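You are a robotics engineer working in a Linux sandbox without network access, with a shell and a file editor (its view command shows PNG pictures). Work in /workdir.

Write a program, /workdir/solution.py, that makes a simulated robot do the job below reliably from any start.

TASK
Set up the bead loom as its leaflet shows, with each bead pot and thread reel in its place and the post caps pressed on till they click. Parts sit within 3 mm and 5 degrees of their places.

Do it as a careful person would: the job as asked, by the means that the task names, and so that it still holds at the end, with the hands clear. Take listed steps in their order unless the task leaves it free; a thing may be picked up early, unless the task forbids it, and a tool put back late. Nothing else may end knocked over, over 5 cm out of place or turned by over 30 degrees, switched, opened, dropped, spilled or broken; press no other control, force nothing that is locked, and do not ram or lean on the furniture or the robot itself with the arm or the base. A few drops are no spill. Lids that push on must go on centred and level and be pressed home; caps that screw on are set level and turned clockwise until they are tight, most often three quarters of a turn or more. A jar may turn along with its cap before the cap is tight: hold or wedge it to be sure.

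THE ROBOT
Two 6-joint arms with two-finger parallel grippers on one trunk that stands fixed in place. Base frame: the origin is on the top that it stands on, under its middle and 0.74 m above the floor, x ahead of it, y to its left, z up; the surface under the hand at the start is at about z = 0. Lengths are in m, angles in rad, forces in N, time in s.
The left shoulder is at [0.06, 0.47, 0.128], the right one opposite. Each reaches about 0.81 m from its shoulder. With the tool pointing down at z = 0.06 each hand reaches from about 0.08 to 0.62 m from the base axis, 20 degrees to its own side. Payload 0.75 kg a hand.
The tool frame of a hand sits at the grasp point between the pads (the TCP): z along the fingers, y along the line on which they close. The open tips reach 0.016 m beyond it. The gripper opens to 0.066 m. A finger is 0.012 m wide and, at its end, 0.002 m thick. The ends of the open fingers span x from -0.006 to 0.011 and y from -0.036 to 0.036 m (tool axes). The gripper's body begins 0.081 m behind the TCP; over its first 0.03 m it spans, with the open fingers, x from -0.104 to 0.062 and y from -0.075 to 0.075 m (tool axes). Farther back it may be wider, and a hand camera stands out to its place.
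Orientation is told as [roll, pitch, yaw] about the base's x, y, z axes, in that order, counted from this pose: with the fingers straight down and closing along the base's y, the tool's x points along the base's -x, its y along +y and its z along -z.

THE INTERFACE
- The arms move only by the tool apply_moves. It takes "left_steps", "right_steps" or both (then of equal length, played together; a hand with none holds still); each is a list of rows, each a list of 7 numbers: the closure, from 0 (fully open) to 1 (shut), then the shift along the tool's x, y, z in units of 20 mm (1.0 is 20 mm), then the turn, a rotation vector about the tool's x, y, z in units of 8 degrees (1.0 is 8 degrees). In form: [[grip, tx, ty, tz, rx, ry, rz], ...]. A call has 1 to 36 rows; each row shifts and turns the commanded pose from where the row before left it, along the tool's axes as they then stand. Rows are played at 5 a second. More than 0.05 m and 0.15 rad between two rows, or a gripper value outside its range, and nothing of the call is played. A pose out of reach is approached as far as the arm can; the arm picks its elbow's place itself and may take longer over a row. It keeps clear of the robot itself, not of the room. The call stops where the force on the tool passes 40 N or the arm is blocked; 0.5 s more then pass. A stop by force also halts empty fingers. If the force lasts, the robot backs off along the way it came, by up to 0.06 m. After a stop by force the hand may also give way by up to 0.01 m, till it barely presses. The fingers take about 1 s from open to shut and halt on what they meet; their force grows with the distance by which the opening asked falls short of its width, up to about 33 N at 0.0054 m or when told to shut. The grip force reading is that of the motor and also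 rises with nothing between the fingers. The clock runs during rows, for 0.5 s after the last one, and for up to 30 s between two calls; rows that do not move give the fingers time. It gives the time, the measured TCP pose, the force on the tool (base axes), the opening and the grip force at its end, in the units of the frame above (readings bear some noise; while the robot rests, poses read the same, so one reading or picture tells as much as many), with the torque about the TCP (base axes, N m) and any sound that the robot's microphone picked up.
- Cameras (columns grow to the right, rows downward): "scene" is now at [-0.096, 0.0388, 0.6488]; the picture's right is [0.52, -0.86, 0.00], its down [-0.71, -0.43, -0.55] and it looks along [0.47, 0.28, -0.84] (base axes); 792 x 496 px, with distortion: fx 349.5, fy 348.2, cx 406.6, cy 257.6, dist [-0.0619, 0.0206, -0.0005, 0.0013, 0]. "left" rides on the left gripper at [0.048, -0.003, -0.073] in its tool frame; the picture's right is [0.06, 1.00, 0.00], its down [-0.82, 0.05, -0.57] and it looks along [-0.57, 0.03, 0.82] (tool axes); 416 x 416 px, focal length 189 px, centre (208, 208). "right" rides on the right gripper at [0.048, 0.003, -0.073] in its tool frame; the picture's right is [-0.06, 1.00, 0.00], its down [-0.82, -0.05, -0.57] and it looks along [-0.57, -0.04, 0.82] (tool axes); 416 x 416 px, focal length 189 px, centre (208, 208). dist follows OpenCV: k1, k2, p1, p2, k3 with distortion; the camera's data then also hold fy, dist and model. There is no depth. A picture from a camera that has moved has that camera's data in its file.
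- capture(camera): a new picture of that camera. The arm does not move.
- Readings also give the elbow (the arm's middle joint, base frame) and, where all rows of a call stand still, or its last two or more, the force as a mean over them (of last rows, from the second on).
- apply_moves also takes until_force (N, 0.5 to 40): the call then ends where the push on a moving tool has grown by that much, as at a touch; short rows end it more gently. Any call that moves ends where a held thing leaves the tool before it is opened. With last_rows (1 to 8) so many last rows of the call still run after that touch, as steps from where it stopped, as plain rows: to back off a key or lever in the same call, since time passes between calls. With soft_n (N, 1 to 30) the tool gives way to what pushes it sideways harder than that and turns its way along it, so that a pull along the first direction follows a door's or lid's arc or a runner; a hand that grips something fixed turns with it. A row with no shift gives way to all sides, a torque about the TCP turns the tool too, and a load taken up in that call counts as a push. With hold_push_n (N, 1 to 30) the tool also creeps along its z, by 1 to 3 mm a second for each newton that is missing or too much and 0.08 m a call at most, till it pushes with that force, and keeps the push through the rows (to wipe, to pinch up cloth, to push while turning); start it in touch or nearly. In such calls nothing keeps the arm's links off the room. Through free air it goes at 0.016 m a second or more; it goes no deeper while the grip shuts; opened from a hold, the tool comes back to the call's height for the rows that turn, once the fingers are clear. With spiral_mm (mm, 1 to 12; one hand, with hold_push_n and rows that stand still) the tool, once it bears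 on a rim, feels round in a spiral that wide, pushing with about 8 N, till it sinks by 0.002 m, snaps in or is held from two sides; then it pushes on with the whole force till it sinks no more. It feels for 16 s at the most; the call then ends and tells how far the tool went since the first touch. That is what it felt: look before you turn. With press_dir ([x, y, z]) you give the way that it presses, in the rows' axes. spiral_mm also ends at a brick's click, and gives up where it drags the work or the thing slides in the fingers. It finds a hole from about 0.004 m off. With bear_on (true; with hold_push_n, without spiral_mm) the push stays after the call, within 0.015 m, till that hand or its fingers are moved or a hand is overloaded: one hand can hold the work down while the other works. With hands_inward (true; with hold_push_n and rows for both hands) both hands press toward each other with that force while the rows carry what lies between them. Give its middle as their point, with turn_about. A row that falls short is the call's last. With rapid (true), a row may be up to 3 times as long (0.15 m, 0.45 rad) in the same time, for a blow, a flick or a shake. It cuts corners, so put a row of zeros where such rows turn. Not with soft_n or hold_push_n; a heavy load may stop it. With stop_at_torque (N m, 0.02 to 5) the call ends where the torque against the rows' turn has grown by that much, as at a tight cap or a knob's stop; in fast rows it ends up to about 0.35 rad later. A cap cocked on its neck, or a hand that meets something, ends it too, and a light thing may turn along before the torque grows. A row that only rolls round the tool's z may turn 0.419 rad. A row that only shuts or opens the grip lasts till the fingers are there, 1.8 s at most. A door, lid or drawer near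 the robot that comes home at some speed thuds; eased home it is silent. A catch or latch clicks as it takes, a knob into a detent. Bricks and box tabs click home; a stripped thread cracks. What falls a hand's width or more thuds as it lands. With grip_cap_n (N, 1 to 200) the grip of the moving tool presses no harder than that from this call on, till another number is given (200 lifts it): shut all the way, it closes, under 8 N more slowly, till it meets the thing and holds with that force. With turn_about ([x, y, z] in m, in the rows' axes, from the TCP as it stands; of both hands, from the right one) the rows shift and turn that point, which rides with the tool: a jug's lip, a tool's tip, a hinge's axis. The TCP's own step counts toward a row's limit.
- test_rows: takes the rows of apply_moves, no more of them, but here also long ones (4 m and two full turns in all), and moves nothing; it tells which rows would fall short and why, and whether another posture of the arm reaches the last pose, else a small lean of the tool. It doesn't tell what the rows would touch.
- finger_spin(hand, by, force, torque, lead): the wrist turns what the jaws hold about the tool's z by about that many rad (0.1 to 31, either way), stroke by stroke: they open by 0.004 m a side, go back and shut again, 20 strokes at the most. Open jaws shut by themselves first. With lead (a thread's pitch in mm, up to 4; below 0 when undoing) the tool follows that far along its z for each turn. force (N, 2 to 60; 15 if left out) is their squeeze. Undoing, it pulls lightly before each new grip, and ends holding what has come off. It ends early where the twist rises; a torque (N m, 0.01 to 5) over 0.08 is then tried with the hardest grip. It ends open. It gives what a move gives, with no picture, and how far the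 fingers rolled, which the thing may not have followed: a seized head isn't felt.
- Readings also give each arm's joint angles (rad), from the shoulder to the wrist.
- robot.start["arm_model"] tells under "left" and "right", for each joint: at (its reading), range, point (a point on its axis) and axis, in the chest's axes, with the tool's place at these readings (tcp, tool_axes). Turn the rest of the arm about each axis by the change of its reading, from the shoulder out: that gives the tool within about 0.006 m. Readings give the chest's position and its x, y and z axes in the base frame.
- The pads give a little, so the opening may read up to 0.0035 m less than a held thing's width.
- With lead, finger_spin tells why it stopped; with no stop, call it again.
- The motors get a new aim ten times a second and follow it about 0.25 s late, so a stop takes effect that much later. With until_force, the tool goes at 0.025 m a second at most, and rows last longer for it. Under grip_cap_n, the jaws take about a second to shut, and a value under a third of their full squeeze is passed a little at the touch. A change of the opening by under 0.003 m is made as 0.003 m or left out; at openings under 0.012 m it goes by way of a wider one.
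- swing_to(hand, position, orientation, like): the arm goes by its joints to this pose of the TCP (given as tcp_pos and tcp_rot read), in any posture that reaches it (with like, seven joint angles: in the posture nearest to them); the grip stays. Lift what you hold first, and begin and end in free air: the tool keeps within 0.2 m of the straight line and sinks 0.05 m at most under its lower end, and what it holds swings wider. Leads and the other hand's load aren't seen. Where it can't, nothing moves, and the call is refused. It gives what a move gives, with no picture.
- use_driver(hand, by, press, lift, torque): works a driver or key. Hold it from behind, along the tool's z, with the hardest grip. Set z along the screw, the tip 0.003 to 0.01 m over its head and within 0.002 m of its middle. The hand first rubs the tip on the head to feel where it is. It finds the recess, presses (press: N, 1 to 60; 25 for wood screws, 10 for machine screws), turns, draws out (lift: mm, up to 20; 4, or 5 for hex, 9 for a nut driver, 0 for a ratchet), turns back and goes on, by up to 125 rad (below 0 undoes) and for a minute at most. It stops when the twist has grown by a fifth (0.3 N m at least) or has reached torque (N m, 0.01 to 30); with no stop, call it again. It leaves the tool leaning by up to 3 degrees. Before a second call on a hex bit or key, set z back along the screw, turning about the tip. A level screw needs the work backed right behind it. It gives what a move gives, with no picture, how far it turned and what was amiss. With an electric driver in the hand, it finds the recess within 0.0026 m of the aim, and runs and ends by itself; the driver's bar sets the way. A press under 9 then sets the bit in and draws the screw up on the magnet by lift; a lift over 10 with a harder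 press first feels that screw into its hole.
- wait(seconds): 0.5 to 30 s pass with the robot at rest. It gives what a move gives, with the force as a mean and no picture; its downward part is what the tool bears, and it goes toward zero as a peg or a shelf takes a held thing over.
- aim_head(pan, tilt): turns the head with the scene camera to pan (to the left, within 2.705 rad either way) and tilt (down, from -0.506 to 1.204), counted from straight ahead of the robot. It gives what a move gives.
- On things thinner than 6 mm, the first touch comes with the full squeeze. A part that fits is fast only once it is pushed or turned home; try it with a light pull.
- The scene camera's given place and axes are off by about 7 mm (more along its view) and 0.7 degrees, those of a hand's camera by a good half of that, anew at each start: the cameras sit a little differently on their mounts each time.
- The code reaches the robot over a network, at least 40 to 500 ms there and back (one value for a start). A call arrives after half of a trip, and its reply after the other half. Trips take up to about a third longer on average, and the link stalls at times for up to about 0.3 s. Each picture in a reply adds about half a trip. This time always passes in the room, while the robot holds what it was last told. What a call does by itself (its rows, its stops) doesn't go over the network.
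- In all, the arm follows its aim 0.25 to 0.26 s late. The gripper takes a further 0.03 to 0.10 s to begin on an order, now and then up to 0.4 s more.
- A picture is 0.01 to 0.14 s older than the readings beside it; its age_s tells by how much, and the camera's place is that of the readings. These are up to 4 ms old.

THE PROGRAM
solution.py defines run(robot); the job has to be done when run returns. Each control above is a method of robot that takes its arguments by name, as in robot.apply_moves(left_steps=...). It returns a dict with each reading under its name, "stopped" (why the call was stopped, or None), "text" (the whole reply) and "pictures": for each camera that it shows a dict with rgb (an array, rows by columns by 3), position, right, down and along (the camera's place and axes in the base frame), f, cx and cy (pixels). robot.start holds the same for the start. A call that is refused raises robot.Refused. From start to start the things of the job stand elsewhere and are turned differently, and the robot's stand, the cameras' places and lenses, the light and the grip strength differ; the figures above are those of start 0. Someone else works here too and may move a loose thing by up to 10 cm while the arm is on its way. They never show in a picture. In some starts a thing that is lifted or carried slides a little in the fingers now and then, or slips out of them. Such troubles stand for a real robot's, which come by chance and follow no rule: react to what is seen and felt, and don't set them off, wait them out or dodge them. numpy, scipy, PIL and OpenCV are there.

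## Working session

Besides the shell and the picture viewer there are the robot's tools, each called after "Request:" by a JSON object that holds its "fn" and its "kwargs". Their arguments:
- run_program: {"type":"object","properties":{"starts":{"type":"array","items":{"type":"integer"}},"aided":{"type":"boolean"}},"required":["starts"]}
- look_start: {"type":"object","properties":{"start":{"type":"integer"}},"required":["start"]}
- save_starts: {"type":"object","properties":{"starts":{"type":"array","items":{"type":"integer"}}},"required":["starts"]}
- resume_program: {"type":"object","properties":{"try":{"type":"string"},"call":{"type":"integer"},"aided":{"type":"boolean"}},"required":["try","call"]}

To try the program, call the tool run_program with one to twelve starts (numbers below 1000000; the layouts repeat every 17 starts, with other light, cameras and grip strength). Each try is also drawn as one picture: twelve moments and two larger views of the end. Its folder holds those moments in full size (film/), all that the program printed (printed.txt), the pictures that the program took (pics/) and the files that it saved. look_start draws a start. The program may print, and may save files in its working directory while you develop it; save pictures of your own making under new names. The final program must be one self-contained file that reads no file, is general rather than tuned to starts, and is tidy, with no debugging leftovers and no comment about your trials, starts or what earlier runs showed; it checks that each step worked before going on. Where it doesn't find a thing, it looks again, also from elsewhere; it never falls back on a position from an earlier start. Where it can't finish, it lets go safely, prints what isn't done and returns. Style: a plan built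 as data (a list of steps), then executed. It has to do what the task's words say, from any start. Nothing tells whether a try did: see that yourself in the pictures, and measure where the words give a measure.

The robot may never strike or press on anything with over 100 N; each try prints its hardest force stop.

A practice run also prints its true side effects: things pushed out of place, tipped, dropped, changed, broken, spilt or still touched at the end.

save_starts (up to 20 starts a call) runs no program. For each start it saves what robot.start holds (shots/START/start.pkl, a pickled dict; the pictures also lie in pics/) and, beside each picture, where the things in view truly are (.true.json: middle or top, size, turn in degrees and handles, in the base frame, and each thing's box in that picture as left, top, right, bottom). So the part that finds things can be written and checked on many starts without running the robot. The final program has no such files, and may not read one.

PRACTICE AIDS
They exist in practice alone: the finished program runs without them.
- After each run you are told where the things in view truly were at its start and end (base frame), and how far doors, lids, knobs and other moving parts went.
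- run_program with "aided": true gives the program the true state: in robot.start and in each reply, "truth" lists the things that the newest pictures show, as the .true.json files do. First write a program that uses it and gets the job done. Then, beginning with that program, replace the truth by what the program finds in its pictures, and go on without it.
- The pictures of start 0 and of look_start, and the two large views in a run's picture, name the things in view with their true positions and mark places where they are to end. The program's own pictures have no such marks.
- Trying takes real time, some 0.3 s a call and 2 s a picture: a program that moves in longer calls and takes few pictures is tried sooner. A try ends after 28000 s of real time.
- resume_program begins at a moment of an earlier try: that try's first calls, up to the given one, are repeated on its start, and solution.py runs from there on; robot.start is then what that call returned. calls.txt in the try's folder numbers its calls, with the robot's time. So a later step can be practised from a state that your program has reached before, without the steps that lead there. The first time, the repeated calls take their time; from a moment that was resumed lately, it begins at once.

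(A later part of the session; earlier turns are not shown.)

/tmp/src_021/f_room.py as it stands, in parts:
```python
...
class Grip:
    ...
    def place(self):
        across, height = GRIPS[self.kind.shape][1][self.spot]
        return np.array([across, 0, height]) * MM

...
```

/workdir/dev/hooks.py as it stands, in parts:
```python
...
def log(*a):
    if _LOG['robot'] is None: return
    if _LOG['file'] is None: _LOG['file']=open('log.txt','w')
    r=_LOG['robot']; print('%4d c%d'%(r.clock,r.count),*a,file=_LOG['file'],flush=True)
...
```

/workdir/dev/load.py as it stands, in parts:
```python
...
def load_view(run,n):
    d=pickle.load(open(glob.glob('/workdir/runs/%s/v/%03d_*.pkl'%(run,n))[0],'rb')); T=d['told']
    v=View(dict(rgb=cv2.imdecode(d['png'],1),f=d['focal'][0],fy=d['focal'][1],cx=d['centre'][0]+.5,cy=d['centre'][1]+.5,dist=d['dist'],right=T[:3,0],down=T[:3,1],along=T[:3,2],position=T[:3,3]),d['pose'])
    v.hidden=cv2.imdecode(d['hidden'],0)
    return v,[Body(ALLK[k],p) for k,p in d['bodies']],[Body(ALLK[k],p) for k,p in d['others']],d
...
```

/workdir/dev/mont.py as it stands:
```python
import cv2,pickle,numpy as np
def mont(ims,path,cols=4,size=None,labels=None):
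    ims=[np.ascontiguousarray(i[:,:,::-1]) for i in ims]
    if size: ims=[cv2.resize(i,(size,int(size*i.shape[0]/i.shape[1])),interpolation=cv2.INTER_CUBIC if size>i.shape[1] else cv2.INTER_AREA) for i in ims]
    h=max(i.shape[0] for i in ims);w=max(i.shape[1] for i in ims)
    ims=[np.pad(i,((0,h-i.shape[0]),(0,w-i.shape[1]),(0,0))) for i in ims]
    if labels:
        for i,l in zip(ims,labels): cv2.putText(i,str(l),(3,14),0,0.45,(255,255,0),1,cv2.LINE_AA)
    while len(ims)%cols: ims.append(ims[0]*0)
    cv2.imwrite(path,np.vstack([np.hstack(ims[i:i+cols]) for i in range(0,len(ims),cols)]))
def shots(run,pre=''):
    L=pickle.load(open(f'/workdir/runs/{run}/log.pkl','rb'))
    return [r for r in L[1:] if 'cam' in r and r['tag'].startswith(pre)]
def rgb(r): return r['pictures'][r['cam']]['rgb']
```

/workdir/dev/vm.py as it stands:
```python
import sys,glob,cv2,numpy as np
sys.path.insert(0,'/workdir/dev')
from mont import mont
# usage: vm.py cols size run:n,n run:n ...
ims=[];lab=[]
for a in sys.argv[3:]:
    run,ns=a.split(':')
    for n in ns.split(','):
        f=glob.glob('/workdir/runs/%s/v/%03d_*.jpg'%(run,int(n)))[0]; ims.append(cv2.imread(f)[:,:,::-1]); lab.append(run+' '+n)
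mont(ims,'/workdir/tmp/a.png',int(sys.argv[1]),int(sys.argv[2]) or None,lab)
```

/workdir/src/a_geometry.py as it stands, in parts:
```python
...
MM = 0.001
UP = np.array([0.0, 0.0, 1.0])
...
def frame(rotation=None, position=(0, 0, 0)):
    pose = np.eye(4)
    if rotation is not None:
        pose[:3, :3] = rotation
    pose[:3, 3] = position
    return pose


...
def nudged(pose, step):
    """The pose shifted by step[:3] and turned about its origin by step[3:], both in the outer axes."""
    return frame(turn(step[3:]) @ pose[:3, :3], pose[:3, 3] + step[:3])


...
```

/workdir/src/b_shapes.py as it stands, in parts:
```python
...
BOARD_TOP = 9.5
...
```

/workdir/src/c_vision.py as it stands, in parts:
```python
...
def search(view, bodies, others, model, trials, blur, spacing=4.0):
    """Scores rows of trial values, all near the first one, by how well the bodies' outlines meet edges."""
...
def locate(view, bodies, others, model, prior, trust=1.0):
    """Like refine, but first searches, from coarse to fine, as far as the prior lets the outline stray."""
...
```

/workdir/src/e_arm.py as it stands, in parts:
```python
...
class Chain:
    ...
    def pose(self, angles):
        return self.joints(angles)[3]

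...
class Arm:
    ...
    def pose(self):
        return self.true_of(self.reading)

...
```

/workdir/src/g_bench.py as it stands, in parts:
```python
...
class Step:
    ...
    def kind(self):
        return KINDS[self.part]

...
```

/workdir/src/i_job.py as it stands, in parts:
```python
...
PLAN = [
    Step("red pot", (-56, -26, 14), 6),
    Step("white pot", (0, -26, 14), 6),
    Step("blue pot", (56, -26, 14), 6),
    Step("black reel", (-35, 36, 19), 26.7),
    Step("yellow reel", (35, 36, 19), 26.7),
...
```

```bash
cd /workdir && grep "_check\|END" runs/022_start60/log.txt | tail -22 | cut -c1-200; echo; sed -n 50,84p runs/022_start53/log.txt | cut -c1-200; echo;  sed -n 360,385p runs/022_start51/log.txt | grep -v creep| cut -c1-200
```

```text
 438 c246 062_check post at -145, 46 mm support 0.85 off [0.2 0.1 0.4 | -0.1 -0.0 -0.1] post err [1.2 0.6 0.4] 0.1
 511 c291 071_check post at 145, -46 mm support 0.83 off [0.0 0.5 4.5 | -0.6 0.3 -0.1] post err [0.2 1.0 4.5] 0.2
 514 c293 073_check post at 145, -46 mm support 0.94 off [-0.1 -0.3 0.4 | 0.0 0.0 -0.2] post err [0.1 0.3 0.4] 0.1
 597 c342 083_check post at 145, 46 mm support 0.95 off [0.1 0.3 0.4 | -0.1 0.1 0.2] post err [0.6 -0.1 0.4] 0.4
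 634 c366 089_check roller at -145, 0 mm support 0.72 off [1.5 0.2 0.2 | -0.0 0.1 -0.0] roller err [1.4 1.1 -1.1] 0.1
 773 c439 106_check roller at 145, 0 mm support 0.61 off [0.1 0.1 0.5 | 0.0 0.1 -1.3] roller err [1.2 1.1 -0.8] -0.9
1096 c619 136_check comb at -102, 0 mm support 0.83 off [0.3 -0.1 -0.6 | -0.1 0.6 -0.2] comb err [1.3 0.0 -0.6] -0.1
1096 c619 137_check roller at -145, 0 mm support 0.97 off [-0.1 0.0 0.2 | -0.0 0.1 0.1] roller err [1.4 0.1 -1.1] 0.2
1096 c619 138_check cap at -145, -46 mm support 0.77 off [0.5 0.1 0.3 | -0.1 -0.0 -0.0] cap err [1.0 0.7 0.3] 0.1
1096 c619 139_check cap at -145, 46 mm support 0.92 off [-0.1 0.1 0.1 | -0.1 0.1 0.0] cap err [1.4 0.6 0.1] 0.1
1098 c621 141_check red pot at -56, -26 mm support 0.85 off [0.3 0.3 0.3 | -0.1 -0.1 0.0] red pot err [-0.1 0.2 0.3] 0.0
1098 c621 142_check white pot at 0, -26 mm support 0.80 off [-0.3 0.2 -0.2 | 0.1 -0.0 0.0] white pot err [0.5 0.1 -0.2] 0.0
1098 c621 143_check blue pot at 56, -26 mm support 0.59 off [0.1 0.2 -0.1 | 0.0 0.1 -0.0] blue pot err [0.0 0.2 -0.1] 0.0
1098 c621 144_check black reel at -35, 36 mm support 0.97 off [-0.2 -0.2 0.0 | 0.0 0.1 -0.0] black reel err [0.8 -0.3 0.0] 0.0
1098 c621 145_check yellow reel at 35, 36 mm support 0.86 off [0.1 -0.2 0.1 | -0.1 0.0 0.0] yellow reel err [0.7 -0.3 0.1] 0.0
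1102 c623 147_check comb at 102, 0 mm support 0.63 off [0.5 -0.1 -0.1 | 0.2 0.5 0.1] comb err [0.0 0.0 -0.1] 0.2
1102 c623 148_check roller at 145, 0 mm support 0.92 off [-0.1 1.2 4.6 | 0.0 0.2 0.3] roller err [-2.0 1.4 3.3] 0.4
1102 c623 149_check cap at 145, -46 mm support 0.86 off [0.6 -0.2 0.2 | -0.0 -0.1 0.1] cap err [-8.3 -289.6 0.2] 0.2
1102 c623 150_check cap at 145, 46 mm support 0.80 off [0.7 0.2 0.2 | -0.0 0.1 0.1] cap err [-7.2 -289.2 0.2] 0.2
1106 c625 152_check roller at 145, 0 mm support 0.69 off [0.4 1.0 3.8 | 0.0 0.1 0.2] roller err [-1.4 1.2 2.5] 0.3
1109 c627 154_check roller at 145, 0 mm support 0.76 off [0.0 1.4 4.1 | 0.0 0.2 -0.0] roller err [-1.7 1.6 2.8] 0.1
1114 c629 END done 17 clicked 4 cpu 93

 115 c64   creep [0.2 -2.3 -0.8 | -0.8 -0.1 -0.0] bias [0.0 0.0 0.0 | 0.0 0.0 0.0]
 117 c65   creep [0.2 0.1 1.3 | 0.2 -0.0 -0.1] bias [-0.2 1.8 0.7 | 0.5 0.1 0.0]
 117 c66 held first 0.17 best 0.19 change [3.1 0.0 -2.7 | -0.0 -1.0 0.0]
 117 c66 020_loom seen True [np.float64(0.82)] white pot err [3.8 2.3 15.1] 0.0; loom err [3.9 1.6 0.0] 0.7
 118 c67   creep [-0.7 0.5 5.1 | 0.4 0.1 -0.0] bias [-0.3 1.7 -0.4 | 0.3 0.1 0.1]
 119 c68   creep [-0.6 1.1 8.5 | 0.6 0.2 -0.1] bias [0.2 1.3 -3.6 | -0.0 0.0 0.1]
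 119 c68 SETBACK the right hand has come down on something
 127 c72 021_survey missing [] leaflets 2 merits reel:0.67 post:0.65 comb:0.63 pot:0.59 cpu 14
 127 c72     loom err [3.8 1.6 0.0] 0.6; roller err [5.8 1.5 -0.5] 0.3; post err [1.8 1.7 0.0] 0.2; cap err [5.1 1.2 0.0] 0.5
 127 c72 -- put final cost 4.4
 135 c74 held first 0.07 best 0.17 change [-0.7 0.0 -4.3 | 0.0 0.7 -0.0]
 135 c74 022_loom seen True [np.float64(0.81)] white pot err [4.5 2.4 15.5] 0.0; loom err [3.8 1.8 0.0] 0.6
 138 c76   creep [1.6 -3.0 -0.3 | -0.7 -0.0 -0.5] bias [0.0 0.0 0.0 | 0.0 0.0 0.0]
 139 c77   creep [-0.8 0.2 1.2 | -0.0 0.1 0.1] bias [-1.3 2.4 0.3 | 0.5 0.0 0.4]
 139 c78 held first 0.17 best 0.20 change [3.1 0.0 -2.9 | -0.0 -1.0 0.0]
 139 c78 023_loom seen True [np.float64(0.82)] white pot err [3.5 3.0 15.0] 0.0; loom err [3.9 1.9 0.0] 0.6
 140 c79   creep [-0.8 1.2 4.9 | 0.4 0.2 0.0] bias [-0.6 2.2 -0.7 | 0.5 -0.1 0.3]
 141 c80   creep [-0.4 1.4 7.9 | 0.7 0.2 0.1] bias [0.0 1.3 -3.9 | 0.1 -0.2 0.3]
 141 c80 SETBACK the right hand has come down on something
 149 c84 024_survey missing [] leaflets 2 merits reel:0.63 post:0.63 comb:0.61 pot:0.60 cpu 17
 149 c84     loom err [3.8 1.9 0.0] 0.6; post err [2.1 1.9 0.0] 0.3; roller err [5.9 1.9 -0.5] 0.1; cap err [5.6 1.2 0.0] 0.6
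 149 c84 -- put final cost 6.4
 158 c86 held first 0.13 best 0.17 change [-0.7 0.0 -4.1 | 0.0 0.7 -0.0]
 158 c86 025_loom seen True [np.float64(0.8)] white pot err [4.3 2.0 15.1] 0.0; loom err [4.0 2.1 0.0] 0.6
 162 c88   creep [1.7 -2.5 0.1 | -0.7 0.0 -0.2] bias [0.0 0.0 0.0 | 0.0 0.0 0.0]
 163 c89   creep [-0.3 0.4 1.6 | -0.0 0.0 0.1] bias [-1.4 2.0 -0.1 | 0.5 -0.0 0.1]
 163 c90 held first 0.10 best 0.26 change [4.4 -0.0 -2.3 | 0.0 -0.8 -0.0]
 163 c90 026_loom seen True [np.float64(0.84)] white pot err [3.4 3.5 15.3] 0.0; loom err [4.1 2.2 0.0] 0.6
 164 c91   creep [-0.4 1.2 4.2 | 0.4 -0.0 -0.0] bias [-1.2 1.7 -1.4 | 0.5 -0.0 0.1]
 165 c92   creep [-0.6 1.5 7.6 | 0.8 -0.0 0.0] bias [-0.8 0.7 -4.6 | 0.1 -0.0 0.1]
 165 c92 SETBACK the right hand has come down on something
 173 c96 027_survey missing [] leaflets 2 merits reel:0.70 comb:0.64 post:0.61 pot:0.59 cpu 22
 173 c96     loom err [4.1 2.2 0.0] 0.6; post err [2.3 2.3 0.0] 0.7; roller err [6.1 2.2 -0.5] 0.3; cap err [5.5 1.8 0.0] 0.4
 173 c96 -- put RELAY at [165.0 50.0 14.0] cost 1.4
 182 c98 held first 0.06 best 0.35 change [7.4 0.0 5.7 | -0.0 1.6 0.0]

 622 c401 107_check roller at -145, 0 mm support 0.92 off [-0.2 -0.4 0.2 | -0.3 -0.1 -0.3] roller err [2.9 -0.6 -1.1] -0.7
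 622 c401 == roller at 145, 0 mm   final left from [127.9 91.0 11.5] width 20 place [0.0 0.0 -0.8] tilt 0>17 lean 12 roll 0.00 cost 1.7 0.5 0.0 cpu 49
 629 c403 108_spot merit 0.82 support 0.92 moved [0.9 -0.5 2.8 | 0.0 0.0 -0.0] roller err [2.8 -1.4 2.3] -0.3
 632 c406 109_spot merit 0.74 support 0.84 moved [-0.3 0.2 0.2 | 0.0 0.0 0.1] roller err [2.5 -1.2 2.5] -0.2
 638 c411 gripped width 19.8 off [-0.5 0.2 -0.9 | 0.1 0.1 0.1]
 640 c412 !! apply_moves stopped in row 5 (left hand): the held thing left the tool; the commanded pose is now the measured one {}
 640 c412 SETBACK the left arm stopped: stopped in row 5 (left hand): the held thing left the tool; the commanded pose is now the measured one
 650 c419 110_survey missing ['roller'] leaflets 2 merits cap:0.93 cap:0.92 cap:0.88 cap:0.85 cpu 51
 650 c419     loom err [3.9 -1.9 0.0] -0.4; cap err [1.9 -1.7 0.0] -0.2; cap err [-13.2 -56.8 0.0] -42.0; cap err [183.9 -143.0 0.0] -41.7
 653 c421 111_survey missing ['roller'] leaflets 2 merits cap:0.93 cap:0.92 cap:0.88 cap:0.85 cpu 52
 653 c421     loom err [3.7 -1.9 0.0] -0.4; cap err [1.9 -1.7 0.0] -0.2; cap err [-13.2 -56.8 0.0] -42.0; cap err [183.9 -143.0 0.0] -41.7
 656 c423 112_survey missing ['roller'] leaflets 2 merits cap:0.93 cap:0.92 cap:0.88 cap:0.85 cpu 53
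 656 c423     loom err [3.7 -1.9 0.0] -0.4; cap err [1.9 -1.7 0.0] -0.2; cap err [-13.2 -56.8 0.0] -42.0; cap err [183.9 -143.0 0.0] -41.7
 663 c427 113_survey missing ['roller'] leaflets 2 merits cap:0.93 cap:0.92 cap:0.88 cap:0.85 cpu 54
 663 c427     loom err [3.7 -1.8 0.0] -0.4; cap err [1.9 -1.7 0.0] -0.2; cap err [-13.2 -56.8 0.0] -42.0; cap err [183.9 -143.0 0.0] -41.7
 663 c427 114_fallen merit 0.46 support 0.77 evidence 31 tilt 0 at [129.9 100.3 11.9] roller err [3.9 -0.7 -0.1] -0.5
 675 c430 115_fallen merit 0.56 support 0.83 evidence 21 tilt 0 at [127.5 99.0 11.7] roller err [1.5 -2.0 -0.3] -1.2
 675 c430 == roller at 145, 0 mm   final left from [127.5 99.0 11.7] width 20 place [0.0 0.0 -0.8] tilt 0>17 lean -24 roll 0.00 cost 2.2 1.1 0.0 cpu 56
 679 c432 116_spot merit 0.79 support 0.95 moved [1.4 0.3 2.9 | 0.0 0.0 0.3] roller err [2.8 -1.7 2.6] -0.9
 682 c435 117_spot merit 0.60 support 0.75 moved [-0.0 0.4 0.9 | -0.0 -0.0 0.1] roller err [2.8 -1.3 3.5] -0.8
```

```bash
cd /workdir && python3 dev/vm.py 4 480 022_start60:148,152,154,106 022_start53:19,20,22,26; sed -n 36,50p runs/022_start53/log.txt | cut -c1-220; sed -n 84,100p runs/022_start53/log.txt | cut -c1-200
```

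```text
  87 c46 014_check red pot at -56, -26 mm support 0.93 off [-0.3 -0.9 4.9 | 0.3 -0.1 -0.0] red pot err [3.0 0.1 4.9] 0.0
  90 c48 015_loom seen True [np.float64(0.89)] loom err [4.1 0.9 0.0] 0.8
  90 c48 016_check red pot at -56, -26 mm support 0.94 off [-0.6 0.2 0.1 | -0.3 -0.2 0.0] red pot err [3.1 1.0 0.1] 0.0
  90 c48 == white pot at 0, -26 mm   final right from [444.3 -65.3 14.0] width 36 place [0.0 0.0 4.0] tilt 0>0 lean -24 roll 0.00 cost 0.5 2.3 0.0 cpu 10
  98 c51 017_spot merit 0.88 support 0.89 moved [-0.1 -1.7 -0.9 | 0.0 -0.0 -0.0] white pot err [5.2 0.0 -0.9] 0.0
 101 c54 018_spot merit 0.78 support 0.83 moved [0.0 0.3 -0.7 | 0.0 -0.0 0.0] white pot err [5.2 0.4 -1.6] 0.0
 102 c55   creep [-1.4 -0.8 0.6 | -0.3 0.3 -0.3] bias [0.0 0.0 0.0 | 0.0 0.0 0.0]
 104 c56   creep [-0.6 0.3 0.2 | -0.3 -0.0 0.0] bias [1.1 0.6 -0.5 | 0.2 -0.3 0.3]
 105 c57   creep [1.2 0.4 1.4 | 0.3 -0.3 -0.1] bias [1.6 0.4 -0.6 | 0.5 -0.2 0.2]
 106 c58   creep [0.4 -0.4 -0.3 | 0.4 0.0 0.1] bias [0.6 0.1 -1.7 | 0.3 0.0 0.3]
 108 c59 gripped width 34.3 off [0.8 -0.4 -0.2 | 0.3 -0.1 0.1]
 110 c60 -- put final cost 2.4
 112 c62 held first 0.13 best 0.22 change [0.9 0.0 -4.0 | -0.0 -0.4 0.0]
 112 c62 019_loom seen True [np.float64(0.75)] white pot err [4.8 1.7 15.1] 0.0; loom err [3.2 1.0 0.0] 0.6
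 115 c64   creep [0.2 -2.3 -0.8 | -0.8 -0.1 -0.0] bias [0.0 0.0 0.0 | 0.0 0.0 0.0]
 182 c98 held first 0.06 best 0.35 change [7.4 0.0 5.7 | -0.0 1.6 0.0]
 182 c98 028_held  white pot err [8.3 1.9 7.3] 0.0
 186 c100   creep [2.1 -2.5 0.6 | -0.4 -0.4 0.3] bias [0.0 0.0 0.0 | 0.0 0.0 0.0]
 187 c101   creep [0.7 -0.5 0.5 | -0.1 0.1 0.1] bias [-1.7 2.0 -0.5 | 0.3 0.3 -0.2]
 189 c103 stood [0.4 2.6 7.5 | 0.8 0.5 -0.5]
 193 c105 == white pot at 0, -26 mm   final left from [165.2 52.9 14.0] width 36 place [0.0 0.0 4.0] tilt 0>0 lean 12 roll 0.00 cost 0.9 1.1 0.0 cpu 24
 203 c109 029_spot merit 0.99 support 1.00 moved [-2.3 -1.1 -1.8 | -0.0 -0.0 -0.0] white pot err [4.9 0.8 -1.8] 0.0
 205 c112 030_spot merit 0.98 support 1.00 moved [0.4 0.5 -1.1 | 0.0 -0.0 -0.0] white pot err [5.3 1.3 -2.9] 0.0
 207 c113   creep [0.6 0.7 0.8 | 0.3 0.2 0.1] bias [0.0 0.0 0.0 | 0.0 0.0 0.0]
 208 c114   creep [-1.2 0.8 -0.2 | 0.1 -0.1 -0.1] bias [-0.5 -0.6 -0.7 | -0.2 -0.1 -0.1]
 209 c115   creep [0.3 0.1 0.6 | -0.0 -0.1 -0.2] bias [0.5 -1.2 -0.5 | -0.3 -0.1 -0.0]
 210 c116   creep [-0.5 -0.1 0.5 | -0.2 0.2 0.0] bias [0.2 -1.3 -1.0 | -0.2 0.0 0.1]
 211 c117 gripped width 34.3 off [-1.3 -0.0 -1.4 | -0.0 0.3 -0.0]
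 213 c118 -- put final cost 1.0
 216 c120 held first 0.22 best 0.58 change [0.5 0.0 -3.6 | 0.0 0.4 0.0]
 216 c120 031_loom seen True [np.float64(0.89)] white pot err [2.2 0.9 -0.5] 0.0; loom err [4.3 2.0 0.0] 0.6
 220 c122   creep [-1.2 0.4 1.0 | 0.1 0.3 -0.1] bias [0.0 0.0 0.0 | 0.0 0.0 0.0]
```

View /workdir/tmp/a.png

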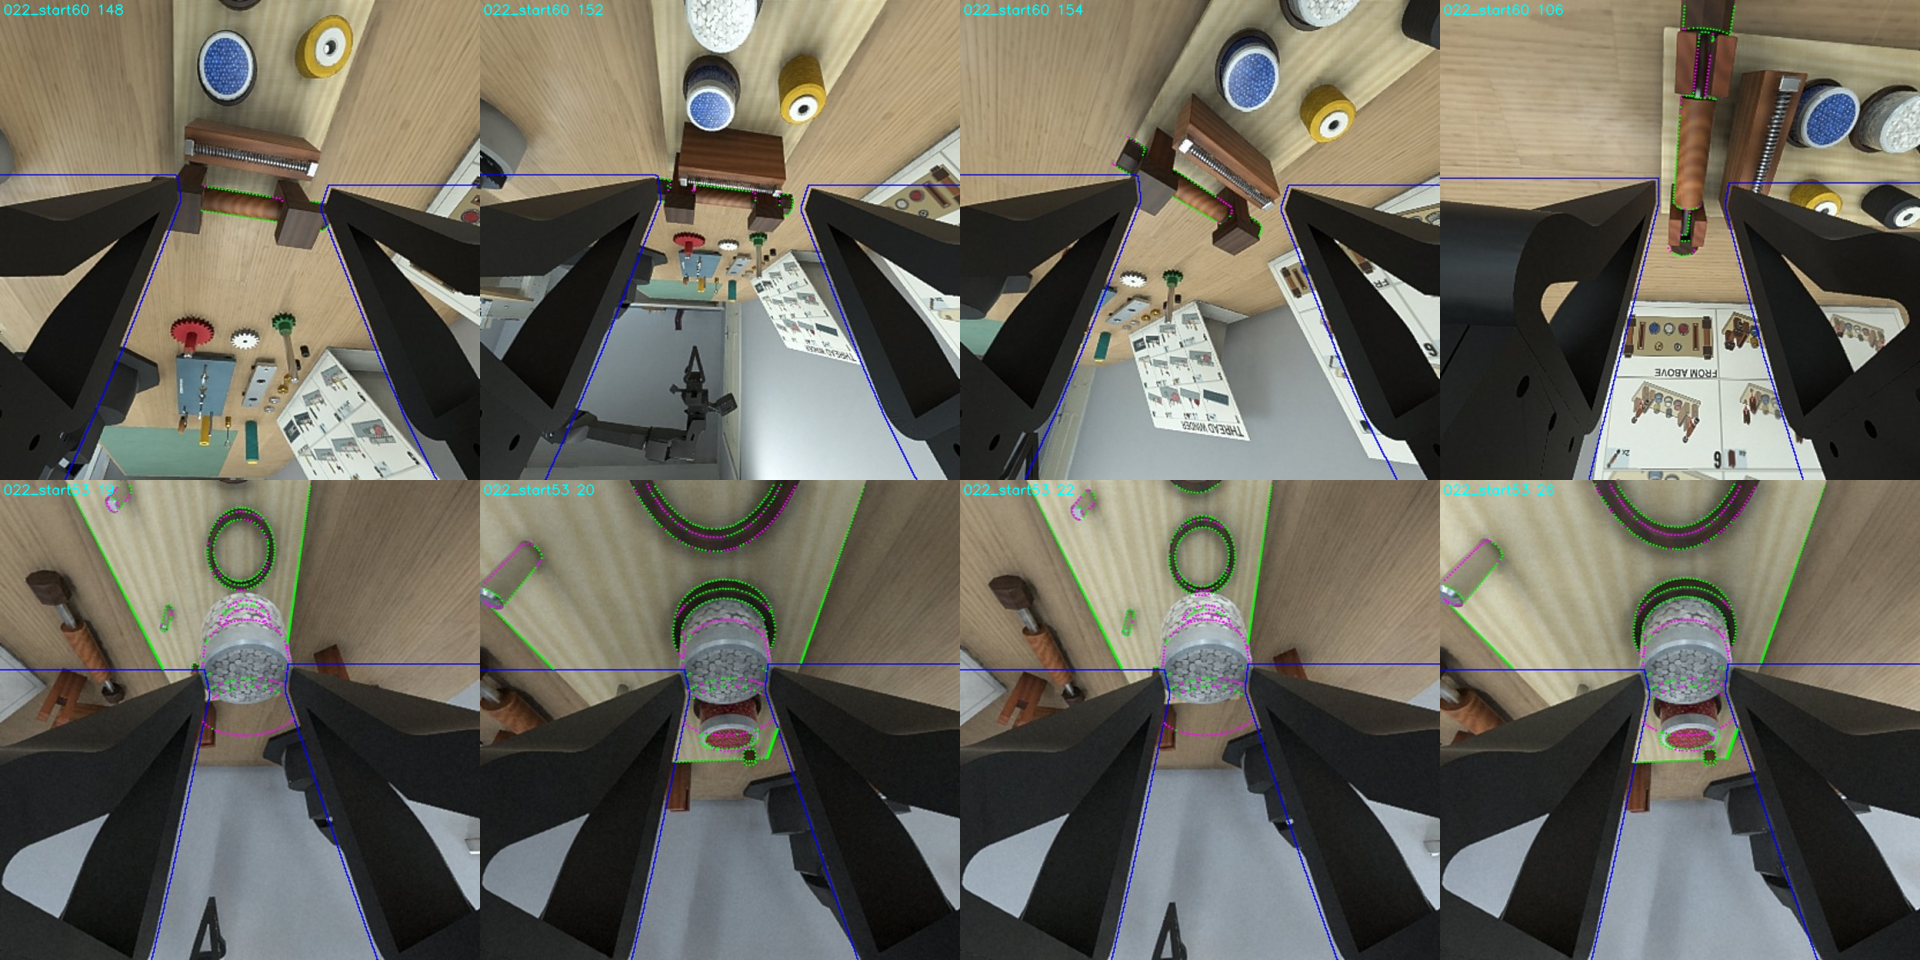

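```bash
cd /workdir && cat > dev/t41.py <<'E'
exec(open('/workdir/dev/load.py').read())
import re
R=[]
for run in [r.split('/')[-1] for r in sorted(glob.glob(sys.argv[1]))]:
    L={int(m[1]):m for l in open('/workdir/runs/%s/log.txt'%run) for m in [re.search(r' (\d\d\d)_check (.*?) at (-?\d+), (-?\d+) mm support (\S+) off \[(\S+) (\S+) (\S+) \| (\S+) (\S+) (\S+)\]',l)] if m}
    for n,m in L.items():
        v,b,o,d=load_view(run,n); step=next(s for s in PLAN if s.part==m[2] and s.place[:2]==(int(m[3]),int(m[4])))
        goal=o[0].pose@frame(None,(step.place+BOARD_TOP*UP)*MM); part=b[0]; cam=v.pose.copy(); out=[]
        for h in (0,0.005,0.01,-0.005):
            start=np.r_[0,0,h,0,0,0]
            fit=locate(v,[part],o,lambda values:(cam,[nudged(goal,start+values)]),[0.002]*3+[0.04]*3,0.15)
            out.append((fit.support[0],fit.seen[0],start+fit.values))
        R.append((run,n,step.kind.shape,out))
pickle.dump(R,open(sys.argv[2],'wb'))
E
(python3 dev/t41.py '/workdir/runs/021*' tmp/c21.pkl &) ; python3 dev/t41.py '/workdir/runs/022_start[56][0138]' tmp/c22.pkl; sleep 45; python3 - <<'E'
import pickle,numpy as np
R=pickle.load(open('/workdir/tmp/c21.pkl','rb'))+pickle.load(open('/workdir/tmp/c22.pkl','rb'))
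print(len(R))
for run,n,s,o in R:
    if o[0][0]<0.55 or max(o[1][0]-0.04,o[2][0]-0.08)>o[0][0] and max(o[1:3],key=lambda x:x[0])[2][2]>0.0025 or np.linalg.norm(o[0][2][:3])>0.0025:
        print(run,n,s,' | '.join('%.2f %3.0f z%.1f xy%.1f'%(a,b,c[2]*1000,1000*np.linalg.norm(c[:2])) for a,b,c in o[:3]))
for s in('pot','reel','comb','post','roller','cap'):
    d=[o[0][0]-o[3][0] for _,_,k,o in R if k==s and o[3][2][2]<-0.0025]
    print(s,sum(k==s for _,_,k,o in R),len(d),np.round(np.percentile(d,[10,25,50,75,90]),2) if d else '')
E
```

```text
386
021_start42 14 pot 0.44 221 z0.1 xy0.2 | 0.32 226 z2.7 xy1.9 | 0.03 248 z10.0 xy0.1
021_start42 92 roller 0.55 347 z0.2 xy1.4 | 0.48 362 z4.6 xy1.3 | 0.35 411 z9.4 xy2.3
021_start43 62 post 0.89 145 z0.1 xy0.2 | 0.93 144 z4.6 xy0.7 | 0.52 147 z9.7 xy1.2
021_start44 89 roller 0.45 484 z0.8 xy0.1 | 0.45 507 z4.6 xy0.4 | 0.45 528 z9.6 xy1.0
021_start45 94 roller 0.56 284 z1.3 xy1.4 | 0.60 273 z4.4 xy0.6 | 0.52 297 z8.6 xy2.2
021_start45 96 roller 0.73 150 z0.2 xy0.5 | 0.81 150 z4.4 xy1.3 | 0.77 139 z8.7 xy2.9
021_start45 135 roller 0.84  85 z0.1 xy0.1 | 0.89  85 z3.3 xy2.1 | 0.02 109 z10.0 xy0.1
021_start47 89 roller 0.55 446 z0.9 xy0.2 | 0.52 463 z5.0 xy0.9 | 0.49 426 z9.0 xy1.0
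021_start48 98 roller 0.52 330 z0.1 xy1.9 | 0.69 332 z3.9 xy2.9 | 0.50 344 z8.3 xy4.1
021_start48 100 roller 0.77 109 z0.3 xy0.8 | 0.82 115 z3.8 xy1.9 | 0.24 110 z9.9 xy1.0
022_start50 88 roller 0.42 427 z0.5 xy1.1 | 0.55 419 z4.6 xy0.8 | 0.42 387 z9.8 xy0.7
022_start50 119 roller 0.82 186 z0.3 xy0.3 | 0.87 188 z4.6 xy1.2 | 0.80 188 z9.0 xy2.5
022_start50 125 pot 0.83 239 z0.2 xy0.6 | 0.88 238 z4.8 xy1.3 | 0.64 243 z9.4 xy1.8
022_start51 28 pot 0.70 226 z0.1 xy0.4 | 0.77 239 z5.2 xy0.9 | 0.65 242 z9.3 xy1.4
022_start51 92 roller 0.54 430 z0.8 xy0.7 | 0.68 431 z5.0 xy0.5 | 0.63 427 z9.6 xy1.2
022_start51 94 roller 0.63 161 z0.0 xy0.4 | 0.92 158 z5.0 xy0.5 | 0.81 164 z10.0 xy0.8
022_start51 96 roller 0.67 115 z0.6 xy0.8 | 0.87 110 z4.0 xy1.1 | 0.22 119 z7.5 xy2.6
022_start51 103 roller 0.64 416 z1.2 xy0.4 | 0.74 439 z4.6 xy0.6 | 0.59 444 z9.3 xy1.2
022_start51 105 roller 0.56 230 z0.1 xy0.4 | 0.78 212 z4.9 xy0.9 | 0.64 217 z9.9 xy0.7
022_start51 146 roller 0.85 113 z0.2 xy0.5 | 0.91 111 z4.7 xy0.8 | 0.69 136 z9.4 xy1.9
022_start51 147 cap 0.83 117 z0.3 xy0.4 | 0.87 117 z4.5 xy0.9 | 0.51 120 z9.4 xy1.5
022_start53 14 pot 0.93 213 z0.2 xy0.5 | 0.97 219 z4.9 xy0.9 | 0.71 230 z9.5 xy1.2
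022_start53 40 pot 0.80 223 z0.3 xy0.5 | 0.88 232 z5.1 xy0.3 | 0.72 241 z9.4 xy0.3
022_start53 105 roller 0.70 350 z1.2 xy1.4 | 0.80 358 z4.4 xy1.2 | 0.61 370 z8.7 xy2.3
022_start60 71 post 0.83 215 z0.5 xy0.4 | 0.87 218 z4.5 xy0.5 | 0.55 219 z9.4 xy1.2
022_start60 148 roller 0.61 149 z0.2 xy0.2 | 0.96 147 z4.6 xy1.2 | 0.92 145 z8.6 xy3.2
022_start60 152 roller 0.36 112 z1.3 xy0.8 | 0.73  81 z3.8 xy1.1 | 0.13 102 z10.0 xy0.0
022_start60 154 roller 0.67 163 z0.5 xy0.5 | 0.80 163 z4.1 xy1.4 | 0.75 170 z7.7 xy3.4
pot 89 89 [0.03 0.08 0.21 0.28 0.56]
reel 56 56 [0.   0.03 0.07 0.25 0.38]
comb 56 56 [-0.03  0.02  0.06  0.14  0.18]
post 59 59 [0.06 0.13 0.23 0.3  0.41]
roller 70 70 [0.05 0.11 0.18 0.29 0.39]
cap 56 56 [0.27 0.32 0.44 0.54 0.66]
```

```bash
cd /workdir && grep -h "entered.*roller" runs/02[12]*/log.txt | sed 's/.*entered \[\S* \S* \(\S*\) .*/\1/' | sort -n | tr '\n' ' '; echo; grep -v "creep\|held first\|^ *[0-9]* c[0-9]*     \|_survey\|_loom\|at entry\|entered\|_check" runs/022_start54/log.txt | awk '/DROPPED/{f=1} f' | cut -c1-215 | head -70
```

```text
-2.2 -0.0 0.3 0.4 0.7 0.7 0.8 0.9 1.1 1.1 1.4 1.9 2.0 2.0 2.2 2.4 2.5 2.6 2.6 2.6 3.0 3.0 3.0 3.5 3.5 4.1 4.3 4.5 4.9 18.9 20.1 20.2 20.4 20.6 20.6 20.8 21.2 21.4 21.4 21.4 21.6 22.4 
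 195 c118 DROPPED black reel at [348.7 204.4 162.9]
 195 c118 SETBACK the black reel has slipped out of the fingers
 213 c132 035_fallen merit 0.67 support 0.80 evidence 13 tilt 90 at [361.1 172.6 14.6] black reel err [0.1 0.6 -0.4] 0.0
 218 c134 036_fallen merit 0.74 support 0.80 evidence 28 tilt 90 at [361.3 171.8 15.0] black reel err [0.3 -0.2 -0.0] 0.0
 218 c134 == black reel at -35, 36 mm roller  RELAY to [440.0 450.0 11.5] left from [375.0 76.1 11.5] width 20 place [0.0 0.0 -0.8] tilt 0>0 lean 0 roll 0.00 cost 0.1 0.4 2.9 cpu 25
 224 c136 037_spot merit 0.82 support 0.94 moved [-0.2 0.1 1.6 | 0.0 -0.0 0.0] roller err [0.8 -0.8 1.1] -0.0
 227 c139 038_spot merit 0.61 support 0.77 moved [-0.7 0.4 -0.8 | 0.0 -0.0 0.1] roller err [0.1 -0.4 0.3] 0.1
 234 c144 gripped width 19.8 off [-0.4 -0.3 -1.1 | -0.3 -0.2 -0.1]
 236 c145 -- put RELAY at [440.0 450.0 11.5] cost 0.4
 239 c147 039_held  roller err [-0.8 -1.9 4.0] -0.4
 247 c152 stood [0.7 0.0 4.1 | 0.3 -0.1 0.3]
 250 c154 == black reel at -35, 36 mm  ASKEW RELAY to [215.0 -25.0 14.5] left from [361.3 171.8 15.0] width 29 place [0.0 0.0 2.5] tilt 90>90 lean 0 roll 0.00 cost 0.5 0.7 18.1 cpu 29
 259 c157 040_spot merit 0.64 support 0.79 moved [-1.4 1.1 0.5 | 0.0 0.0 4.9] black reel err [-1.1 0.9 0.4] 0.0
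 262 c160 041_spot merit 0.64 support 0.78 moved [-0.2 0.0 1.2 | 0.0 -0.0 -1.5] black reel err [-1.3 0.9 1.6] 0.0
 268 c165 gripped width 27.9 off [-1.1 0.7 -1.6 | 0.2 0.3 -0.0]
 270 c166 -- put RELAY at [215.0 -25.0 14.5] cost 0.7
 278 c168 042_held  black reel err [1.2 -0.5 -1.4] 0.0
 287 c173 stood [-1.2 -2.0 -1.0 | -0.3 0.1 -0.4]
 290 c175 == black reel at -35, 36 mm  ASKEW RELAY to [415.0 125.0 19.0] right from [213.8 -27.0 14.5] width 29 place [2.5 0.0 2.5] tilt 90>0 lean 42 roll 0.00 cost 1.6 2.0 2.6 cpu 33
 300 c179 043_spot merit 0.67 support 0.89 moved [-6.0 -4.4 -0.5 | -0.0 -0.0 -0.0] black reel err [-2.2 0.6 -1.0] 0.0
 303 c182 044_spot merit 0.67 support 0.84 moved [0.3 -0.2 -0.6 | -0.0 -0.0 -0.5] black reel err [-1.9 0.4 -1.6] 0.0
 311 c187 gripped width 27.6 off [-0.8 0.5 -1.4 | 0.1 0.1 -0.1]
 313 c188 -- put RELAY at [415.0 125.0 19.0] cost 2.0
 318 c190 045_held  black reel err [1.4 0.2 -1.1] 0.0
 326 c195 stood [-0.6 1.2 -1.9 | 0.4 0.0 -0.0]
 330 c197 == black reel at -35, 36 mm   final left from [414.4 126.3 19.0] width 29 place [0.0 0.0 2.0] tilt 0>0 lean 0 roll 0.00 cost 0.0 0.0 0.0 cpu 35
 338 c201 046_spot merit 0.81 support 0.95 moved [0.5 0.3 1.1 | 0.0 -0.0 -0.0] black reel err [0.9 -0.4 1.1] 0.0
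 341 c204 047_spot merit 0.81 support 0.88 moved [-0.4 1.0 1.2 | -0.0 -0.0 0.0] black reel err [0.5 0.6 2.3] 0.0
 348 c209 gripped width 27.9 off [-1.0 -0.0 -1.9 | 0.1 0.0 -0.3]
 350 c210 -- put final cost 0.0
 365 c220 !! apply_moves stopped in row 6 (left hand): it sank and bears again, or is held from two sides; the commanded pose is now th {}
 365 c220 spiral [-0.3 0.3 0.4 | -0.5 -0.6 0.1] reel [0.301, 0.248, 0.038] yaw 57 z [0.019, 0.057] [-0.8, 1.2, 4.6] [[-0.0007, 0.0006, -0.0261]]
 368 c222 let go reel [0.301, 0.248, 0.038] yaw 57 z [0.019, 0.057]
 368 c223 == yellow reel at 35, 36 mm   final left from [375.6 396.6 19.0] width 29 place [0.0 0.0 2.0] tilt 0>0 lean 0 roll 0.00 cost 0.0 0.0 0.0 cpu 36
 373 c226 052_spot merit 0.79 support 0.90 moved [-2.1 -1.4 -0.4 | 0.0 -0.0 -0.0] yellow reel err [-0.4 0.2 -0.4] 0.0
 376 c229 053_spot merit 0.82 support 0.88 moved [0.4 -0.1 0.1 | 0.0 -0.0 0.0] yellow reel err [-0.1 0.1 -0.3] 0.0
 383 c234 gripped width 27.6 off [-0.2 -0.4 -1.7 | -0.1 -0.1 0.4]
 385 c235 -- put final cost 0.0
 386 c236 !! apply_moves  {'heard': 'thud'}
 389 c238 DROPPED yellow reel at [371.7 331.2 156.2]
 389 c238 SETBACK the yellow reel has slipped out of the fingers
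 408 c252 058_fallen merit 0.71 support 0.84 evidence 45 tilt 91 at [359.2 370.1 13.0] yellow reel err [0.2 -0.9 -2.0] 0.0
 411 c254 059_fallen merit 0.69 support 0.83 evidence 32 tilt 90 at [359.7 370.4 14.3] yellow reel err [0.7 -0.6 -0.7] 0.0
 411 c254 == yellow reel at 35, 36 mm comb  RELAY to [415.0 125.0 30.0] left from [442.0 320.1 30.0] width 22 place [0.0 0.0 7.0] tilt 0>0 lean 0 roll 0.00 cost 0.1 0.1 2.6 cpu 47
 419 c256 060_spot merit 0.55 support 0.86 moved [-0.9 -0.9 1.8 | 0.0 -0.0 -0.5] comb err [0.1 -0.7 1.8] 0.2
 422 c259 061_spot merit 0.53 support 0.78 moved [-0.5 0.4 1.9 | 0.0 -0.0 0.0] comb err [-0.4 -0.4 3.6] 0.2
 429 c264 gripped width 21.0 off [-0.4 1.0 -2.0 | 0.1 0.1 -0.3]
 431 c265 -- put RELAY at [415.0 125.0 30.0] cost 0.1
 435 c267 062_held  comb err [-0.0 0.3 1.5] 0.1
 444 c272 stood [0.8 0.4 2.0 | 0.0 -0.3 0.0]
 447 c274 == yellow reel at 35, 36 mm  ASKEW RELAY to [215.0 -25.0 14.5] left from [359.7 370.4 14.3] width 29 place [0.0 0.0 2.5] tilt 90>90 lean 0 roll 0.00 cost 2.5 0.7 18.1 cpu 53
 458 c277 063_spot merit 0.49 support 0.56 moved [-3.2 -0.8 -0.2 | -0.0 0.0 -0.7] yellow reel err [-2.5 -1.4 -1.0] 0.0
 461 c280 064_spot merit 0.63 support 0.72 moved [1.0 0.5 2.1 | -0.0 0.0 -0.2] yellow reel err [-1.5 -0.9 1.1] 0.0
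 469 c285 gripped width 27.3 off [1.2 -0.8 3.7 | -0.4 -0.9 -0.1]
 471 c286 -- put RELAY at [215.0 -25.0 14.5] cost 0.7
 478 c288 065_held  yellow reel err [0.6 -0.5 -0.0] 0.0
 486 c293 stood [-0.2 -0.2 -0.0 | -0.2 -0.2 -0.1]
 489 c295 == yellow reel at 35, 36 mm  ASKEW RELAY to [265.0 -25.0 19.0] right from [214.9 -25.2 14.5] width 29 place [2.5 0.0 2.5] tilt 90>0 lean 42 roll 0.00 cost 1.6 2.1 2.9 cpu 58
 499 c299 066_spot merit 0.48 support 0.58 moved [1.2 3.8 -0.0 | 0.0 0.0 -0.2] yellow reel err [0.1 -0.5 -0.5] 0.0
 502 c302 067_spot merit 0.73 support 0.87 moved [-1.6 0.4 -2.2 | -0.0 -0.0 0.7] yellow reel err [-1.6 -0.0 -2.7] 0.0
 511 c307 gripped width 27.6 off [-0.7 0.4 -0.6 | 0.3 0.1 0.1]
 513 c308 -- put RELAY at [265.0 -25.0 19.0] cost 2.1
 520 c310 068_held  yellow reel err [-0.5 0.5 -0.0] 0.0
 528 c315 stood [-1.3 0.7 -0.3 | 0.3 0.6 -0.0]
 532 c317 == yellow reel at 35, 36 mm   final left from [263.7 -24.2 19.0] width 29 place [0.0 0.0 2.0] tilt 0>0 lean 0 roll 0.00 cost 0.4 0.0 0.0 cpu 60
 542 c321 069_spot merit 0.79 support 0.90 moved [0.6 -1.0 -0.5 | -0.0 -0.0 0.0] yellow reel err [0.3 -0.2 -0.5] 0.0
 544 c324 070_spot merit 0.86 support 0.93 moved [0.0 -0.2 -0.0 | -0.0 -0.0 0.0] yellow reel err [0.3 -0.4 -0.5] 0.0
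 552 c329 gripped width 27.6 off [-0.4 0.3 -3.0 | 0.5 0.1 -0.2]
 554 c330 -- put final cost 0.0
 572 c342 let go reel [0.298, 0.178, 0.038] yaw -81 z [0.019, 0.057]
```

```bash
cd /workdir && grep -v "creep\|held first\|^ *[0-9]* c[0-9]*     \|_survey\|_loom\|at entry\|entered\|_check" runs/022_start54/log.txt | awk '/DROPPED comb/{f=1} f' | cut -c1-200 | head -42
```

```text
 591 c358 DROPPED comb at [349.6 225.1 190.5]
 591 c358 SETBACK the comb has slipped out of the fingers
 613 c372 081_fallen merit 0.72 support 0.96 evidence 78 tilt 90 at [407.5 133.7 9.5] comb err [0.5 -0.3 -1.5] -60.0
 631 c377 083_fallen merit 0.85 support 0.93 evidence 70 tilt 90 at [408.3 132.6 11.1] comb err [1.3 -1.4 0.1] -67.9
 647 c381 085_fallen merit 0.72 support 0.91 evidence 39 tilt 90 at [407.9 131.8 10.7] comb err [0.9 -2.2 -0.3] -52.8
 698 c392 090_fallen merit 0.56 support 0.62 evidence 25 tilt 110 at [405.4 127.9 26.7] comb err [-1.6 -6.1 15.7] 0.9
 716 c397 == comb at -102, 0 mm   final left from [104.1 297.4 30.0] width 22 place [0.0 0.0 7.0] tilt 0>0 lean 0 roll -0.22 cost 4.7 0.2 0.0 cpu 127
 725 c399 092_spot merit 0.65 support 0.88 moved [0.5 -1.0 0.0 | -0.0 -0.0 0.1] comb err [-0.5 -0.5 0.0] 0.2
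 728 c402 093_spot merit 0.59 support 0.81 moved [0.1 -0.2 -0.1 | 0.0 0.0 0.0] comb err [-0.4 -0.7 -0.0] 0.3
 735 c407 gripped width 21.3 off [-0.4 -0.1 -0.8 | -0.3 0.0 0.0]
 737 c408 -- put final cost 0.2
 753 c418 !! apply_moves stopped in row 6 (left hand): it sank and bears again, or is held from two sides; the commanded pose is now th {}
 753 c418 spiral [-0.5 0.5 -0.9 | 0.3 0.2 0.3] comb [0.268, 0.316, 0.049] yaw 88 z [0.019, 0.079] [-0.5, 0.5, 0.1] [[-0.0013, 0.0028, -0.0128]]
 756 c420 let go comb [0.268, 0.316, 0.049] yaw 88 z [0.019, 0.079]
 773 c428 100_fallen merit 0.81 support 0.90 evidence 69 tilt 90 at [407.6 132.5 11.2] comb err [0.6 -1.5 0.2] -77.6
 788 c432 102_fallen merit 0.46 support 0.59 evidence 12 tilt 178 at [368.1 167.0 30.2] comb err [-38.9 33.0 19.2] 6.2
 797 c434 103_fallen merit 0.39 support 0.58 evidence 14 tilt 163 at [398.3 152.7 34.6] comb err [-8.7 18.7 23.6] 3.0
 797 c434 == comb at 102, 0 mm  ASKEW RELAY to [240.0 -25.0 30.0] left from [398.3 152.7 34.6] width 22 place [0.0 0.0 2.5] tilt 163>180 lean 0 roll 0.00 cost 0.4 0.6 32.3 cpu 160
 809 c436 104_spot merit 0.22 support 0.33 moved [-11.1 -1.1 -0.0 | -0.0 0.0 -0.9] comb err [-19.8 17.6 23.5] 2.0
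 809 c436 SETBACK the comb is not where it was
 873 c459 114_fallen merit 0.64 support 0.71 evidence 29 tilt 102 at [411.5 151.5 6.5] comb err [4.5 17.5 -4.5] 1.3
 910 c468 SETBACK no comb is in sight
 945 c482 122_fallen merit 0.53 support 0.59 evidence 27 tilt 111 at [404.0 130.5 28.2] comb err [-3.0 -3.5 17.2] 2.7
 993 c494 127_fallen merit 0.48 support 0.61 evidence 18 tilt 86 at [392.3 95.1 31.0] comb err [-14.7 -38.9 20.0] -3.8
1004 c497 128_fallen merit 0.44 support 0.56 evidence 13 tilt 90 at [391.4 141.1 47.8] comb err [-15.6 7.1 36.8] 2.7
1004 c497 == comb at 102, 0 mm  ASKEW RELAY to [390.0 400.0 48.0] left from [391.4 141.1 47.8] width 60 place [0.0 0.0 2.5] tilt 90>90 lean 0 roll 0.00 cost 0.1 0.1 18.3 cpu 260
1010 c499 129_spot merit 0.21 support 0.36 moved [13.1 10.8 2.7 | 0.0 -0.0 0.4] comb err [-2.5 17.9 39.5] 3.1
1010 c499 SETBACK the comb is not where it was
1035 c513 135_fallen merit 0.46 support 0.80 evidence 9 tilt 90 at [405.4 264.5 70.0] comb err [-1.6 130.5 59.0] -74.3
1046 c517 137_fallen merit 0.43 support 0.52 evidence 7 tilt 177 at [375.6 161.3 30.1] comb err [-31.4 27.3 19.1] 9.4
1082 c526 141_fallen merit 0.65 support 0.77 evidence 47 tilt 109 at [403.1 129.5 27.1] comb err [-3.9 -4.5 16.1] 6.8
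1107 c533 SETBACK no comb is in sight
1154 c549 150_fallen merit 0.56 support 0.64 evidence 21 tilt 89 at [379.6 154.3 36.4] comb err [-27.4 20.3 25.4] -83.7
1216 c563 SETBACK no comb is in sight
1254 c577 161_fallen merit 0.37 support 0.51 evidence 6 tilt 180 at [376.6 175.6 52.2] comb err [-30.4 41.6 41.2] 3.0
1269 c581 163_fallen merit 0.36 support 0.51 evidence 5 tilt 170 at [352.4 176.2 52.5] comb err [-54.6 42.2 41.5] 9.7
1325 c593 SETBACK no comb is in sight
1335 c595 == post at -145, -46 mm   final left from [370.5 465.6 32.0] width 22 place [0.0 0.0 5.0] tilt 0>0 lean 0 roll 0.00 cost 0.0 0.1 0.0 cpu 463
1338 c597 169_spot merit 0.81 support 0.92 moved [-0.6 -0.4 0.9 | 0.0 -0.0 -0.5] post err [-0.1 -0.8 0.9] 0.2
1341 c600 170_spot merit 0.85 support 0.96 moved [-0.8 0.2 1.1 | -0.0 -0.0 -0.2] post err [-0.9 -0.6 2.0] 0.1
1349 c605 gripped width 21.3 off [0.0 0.6 -0.5 | 0.4 0.1 0.2]
1351 c606 -- put final cost 0.1
```

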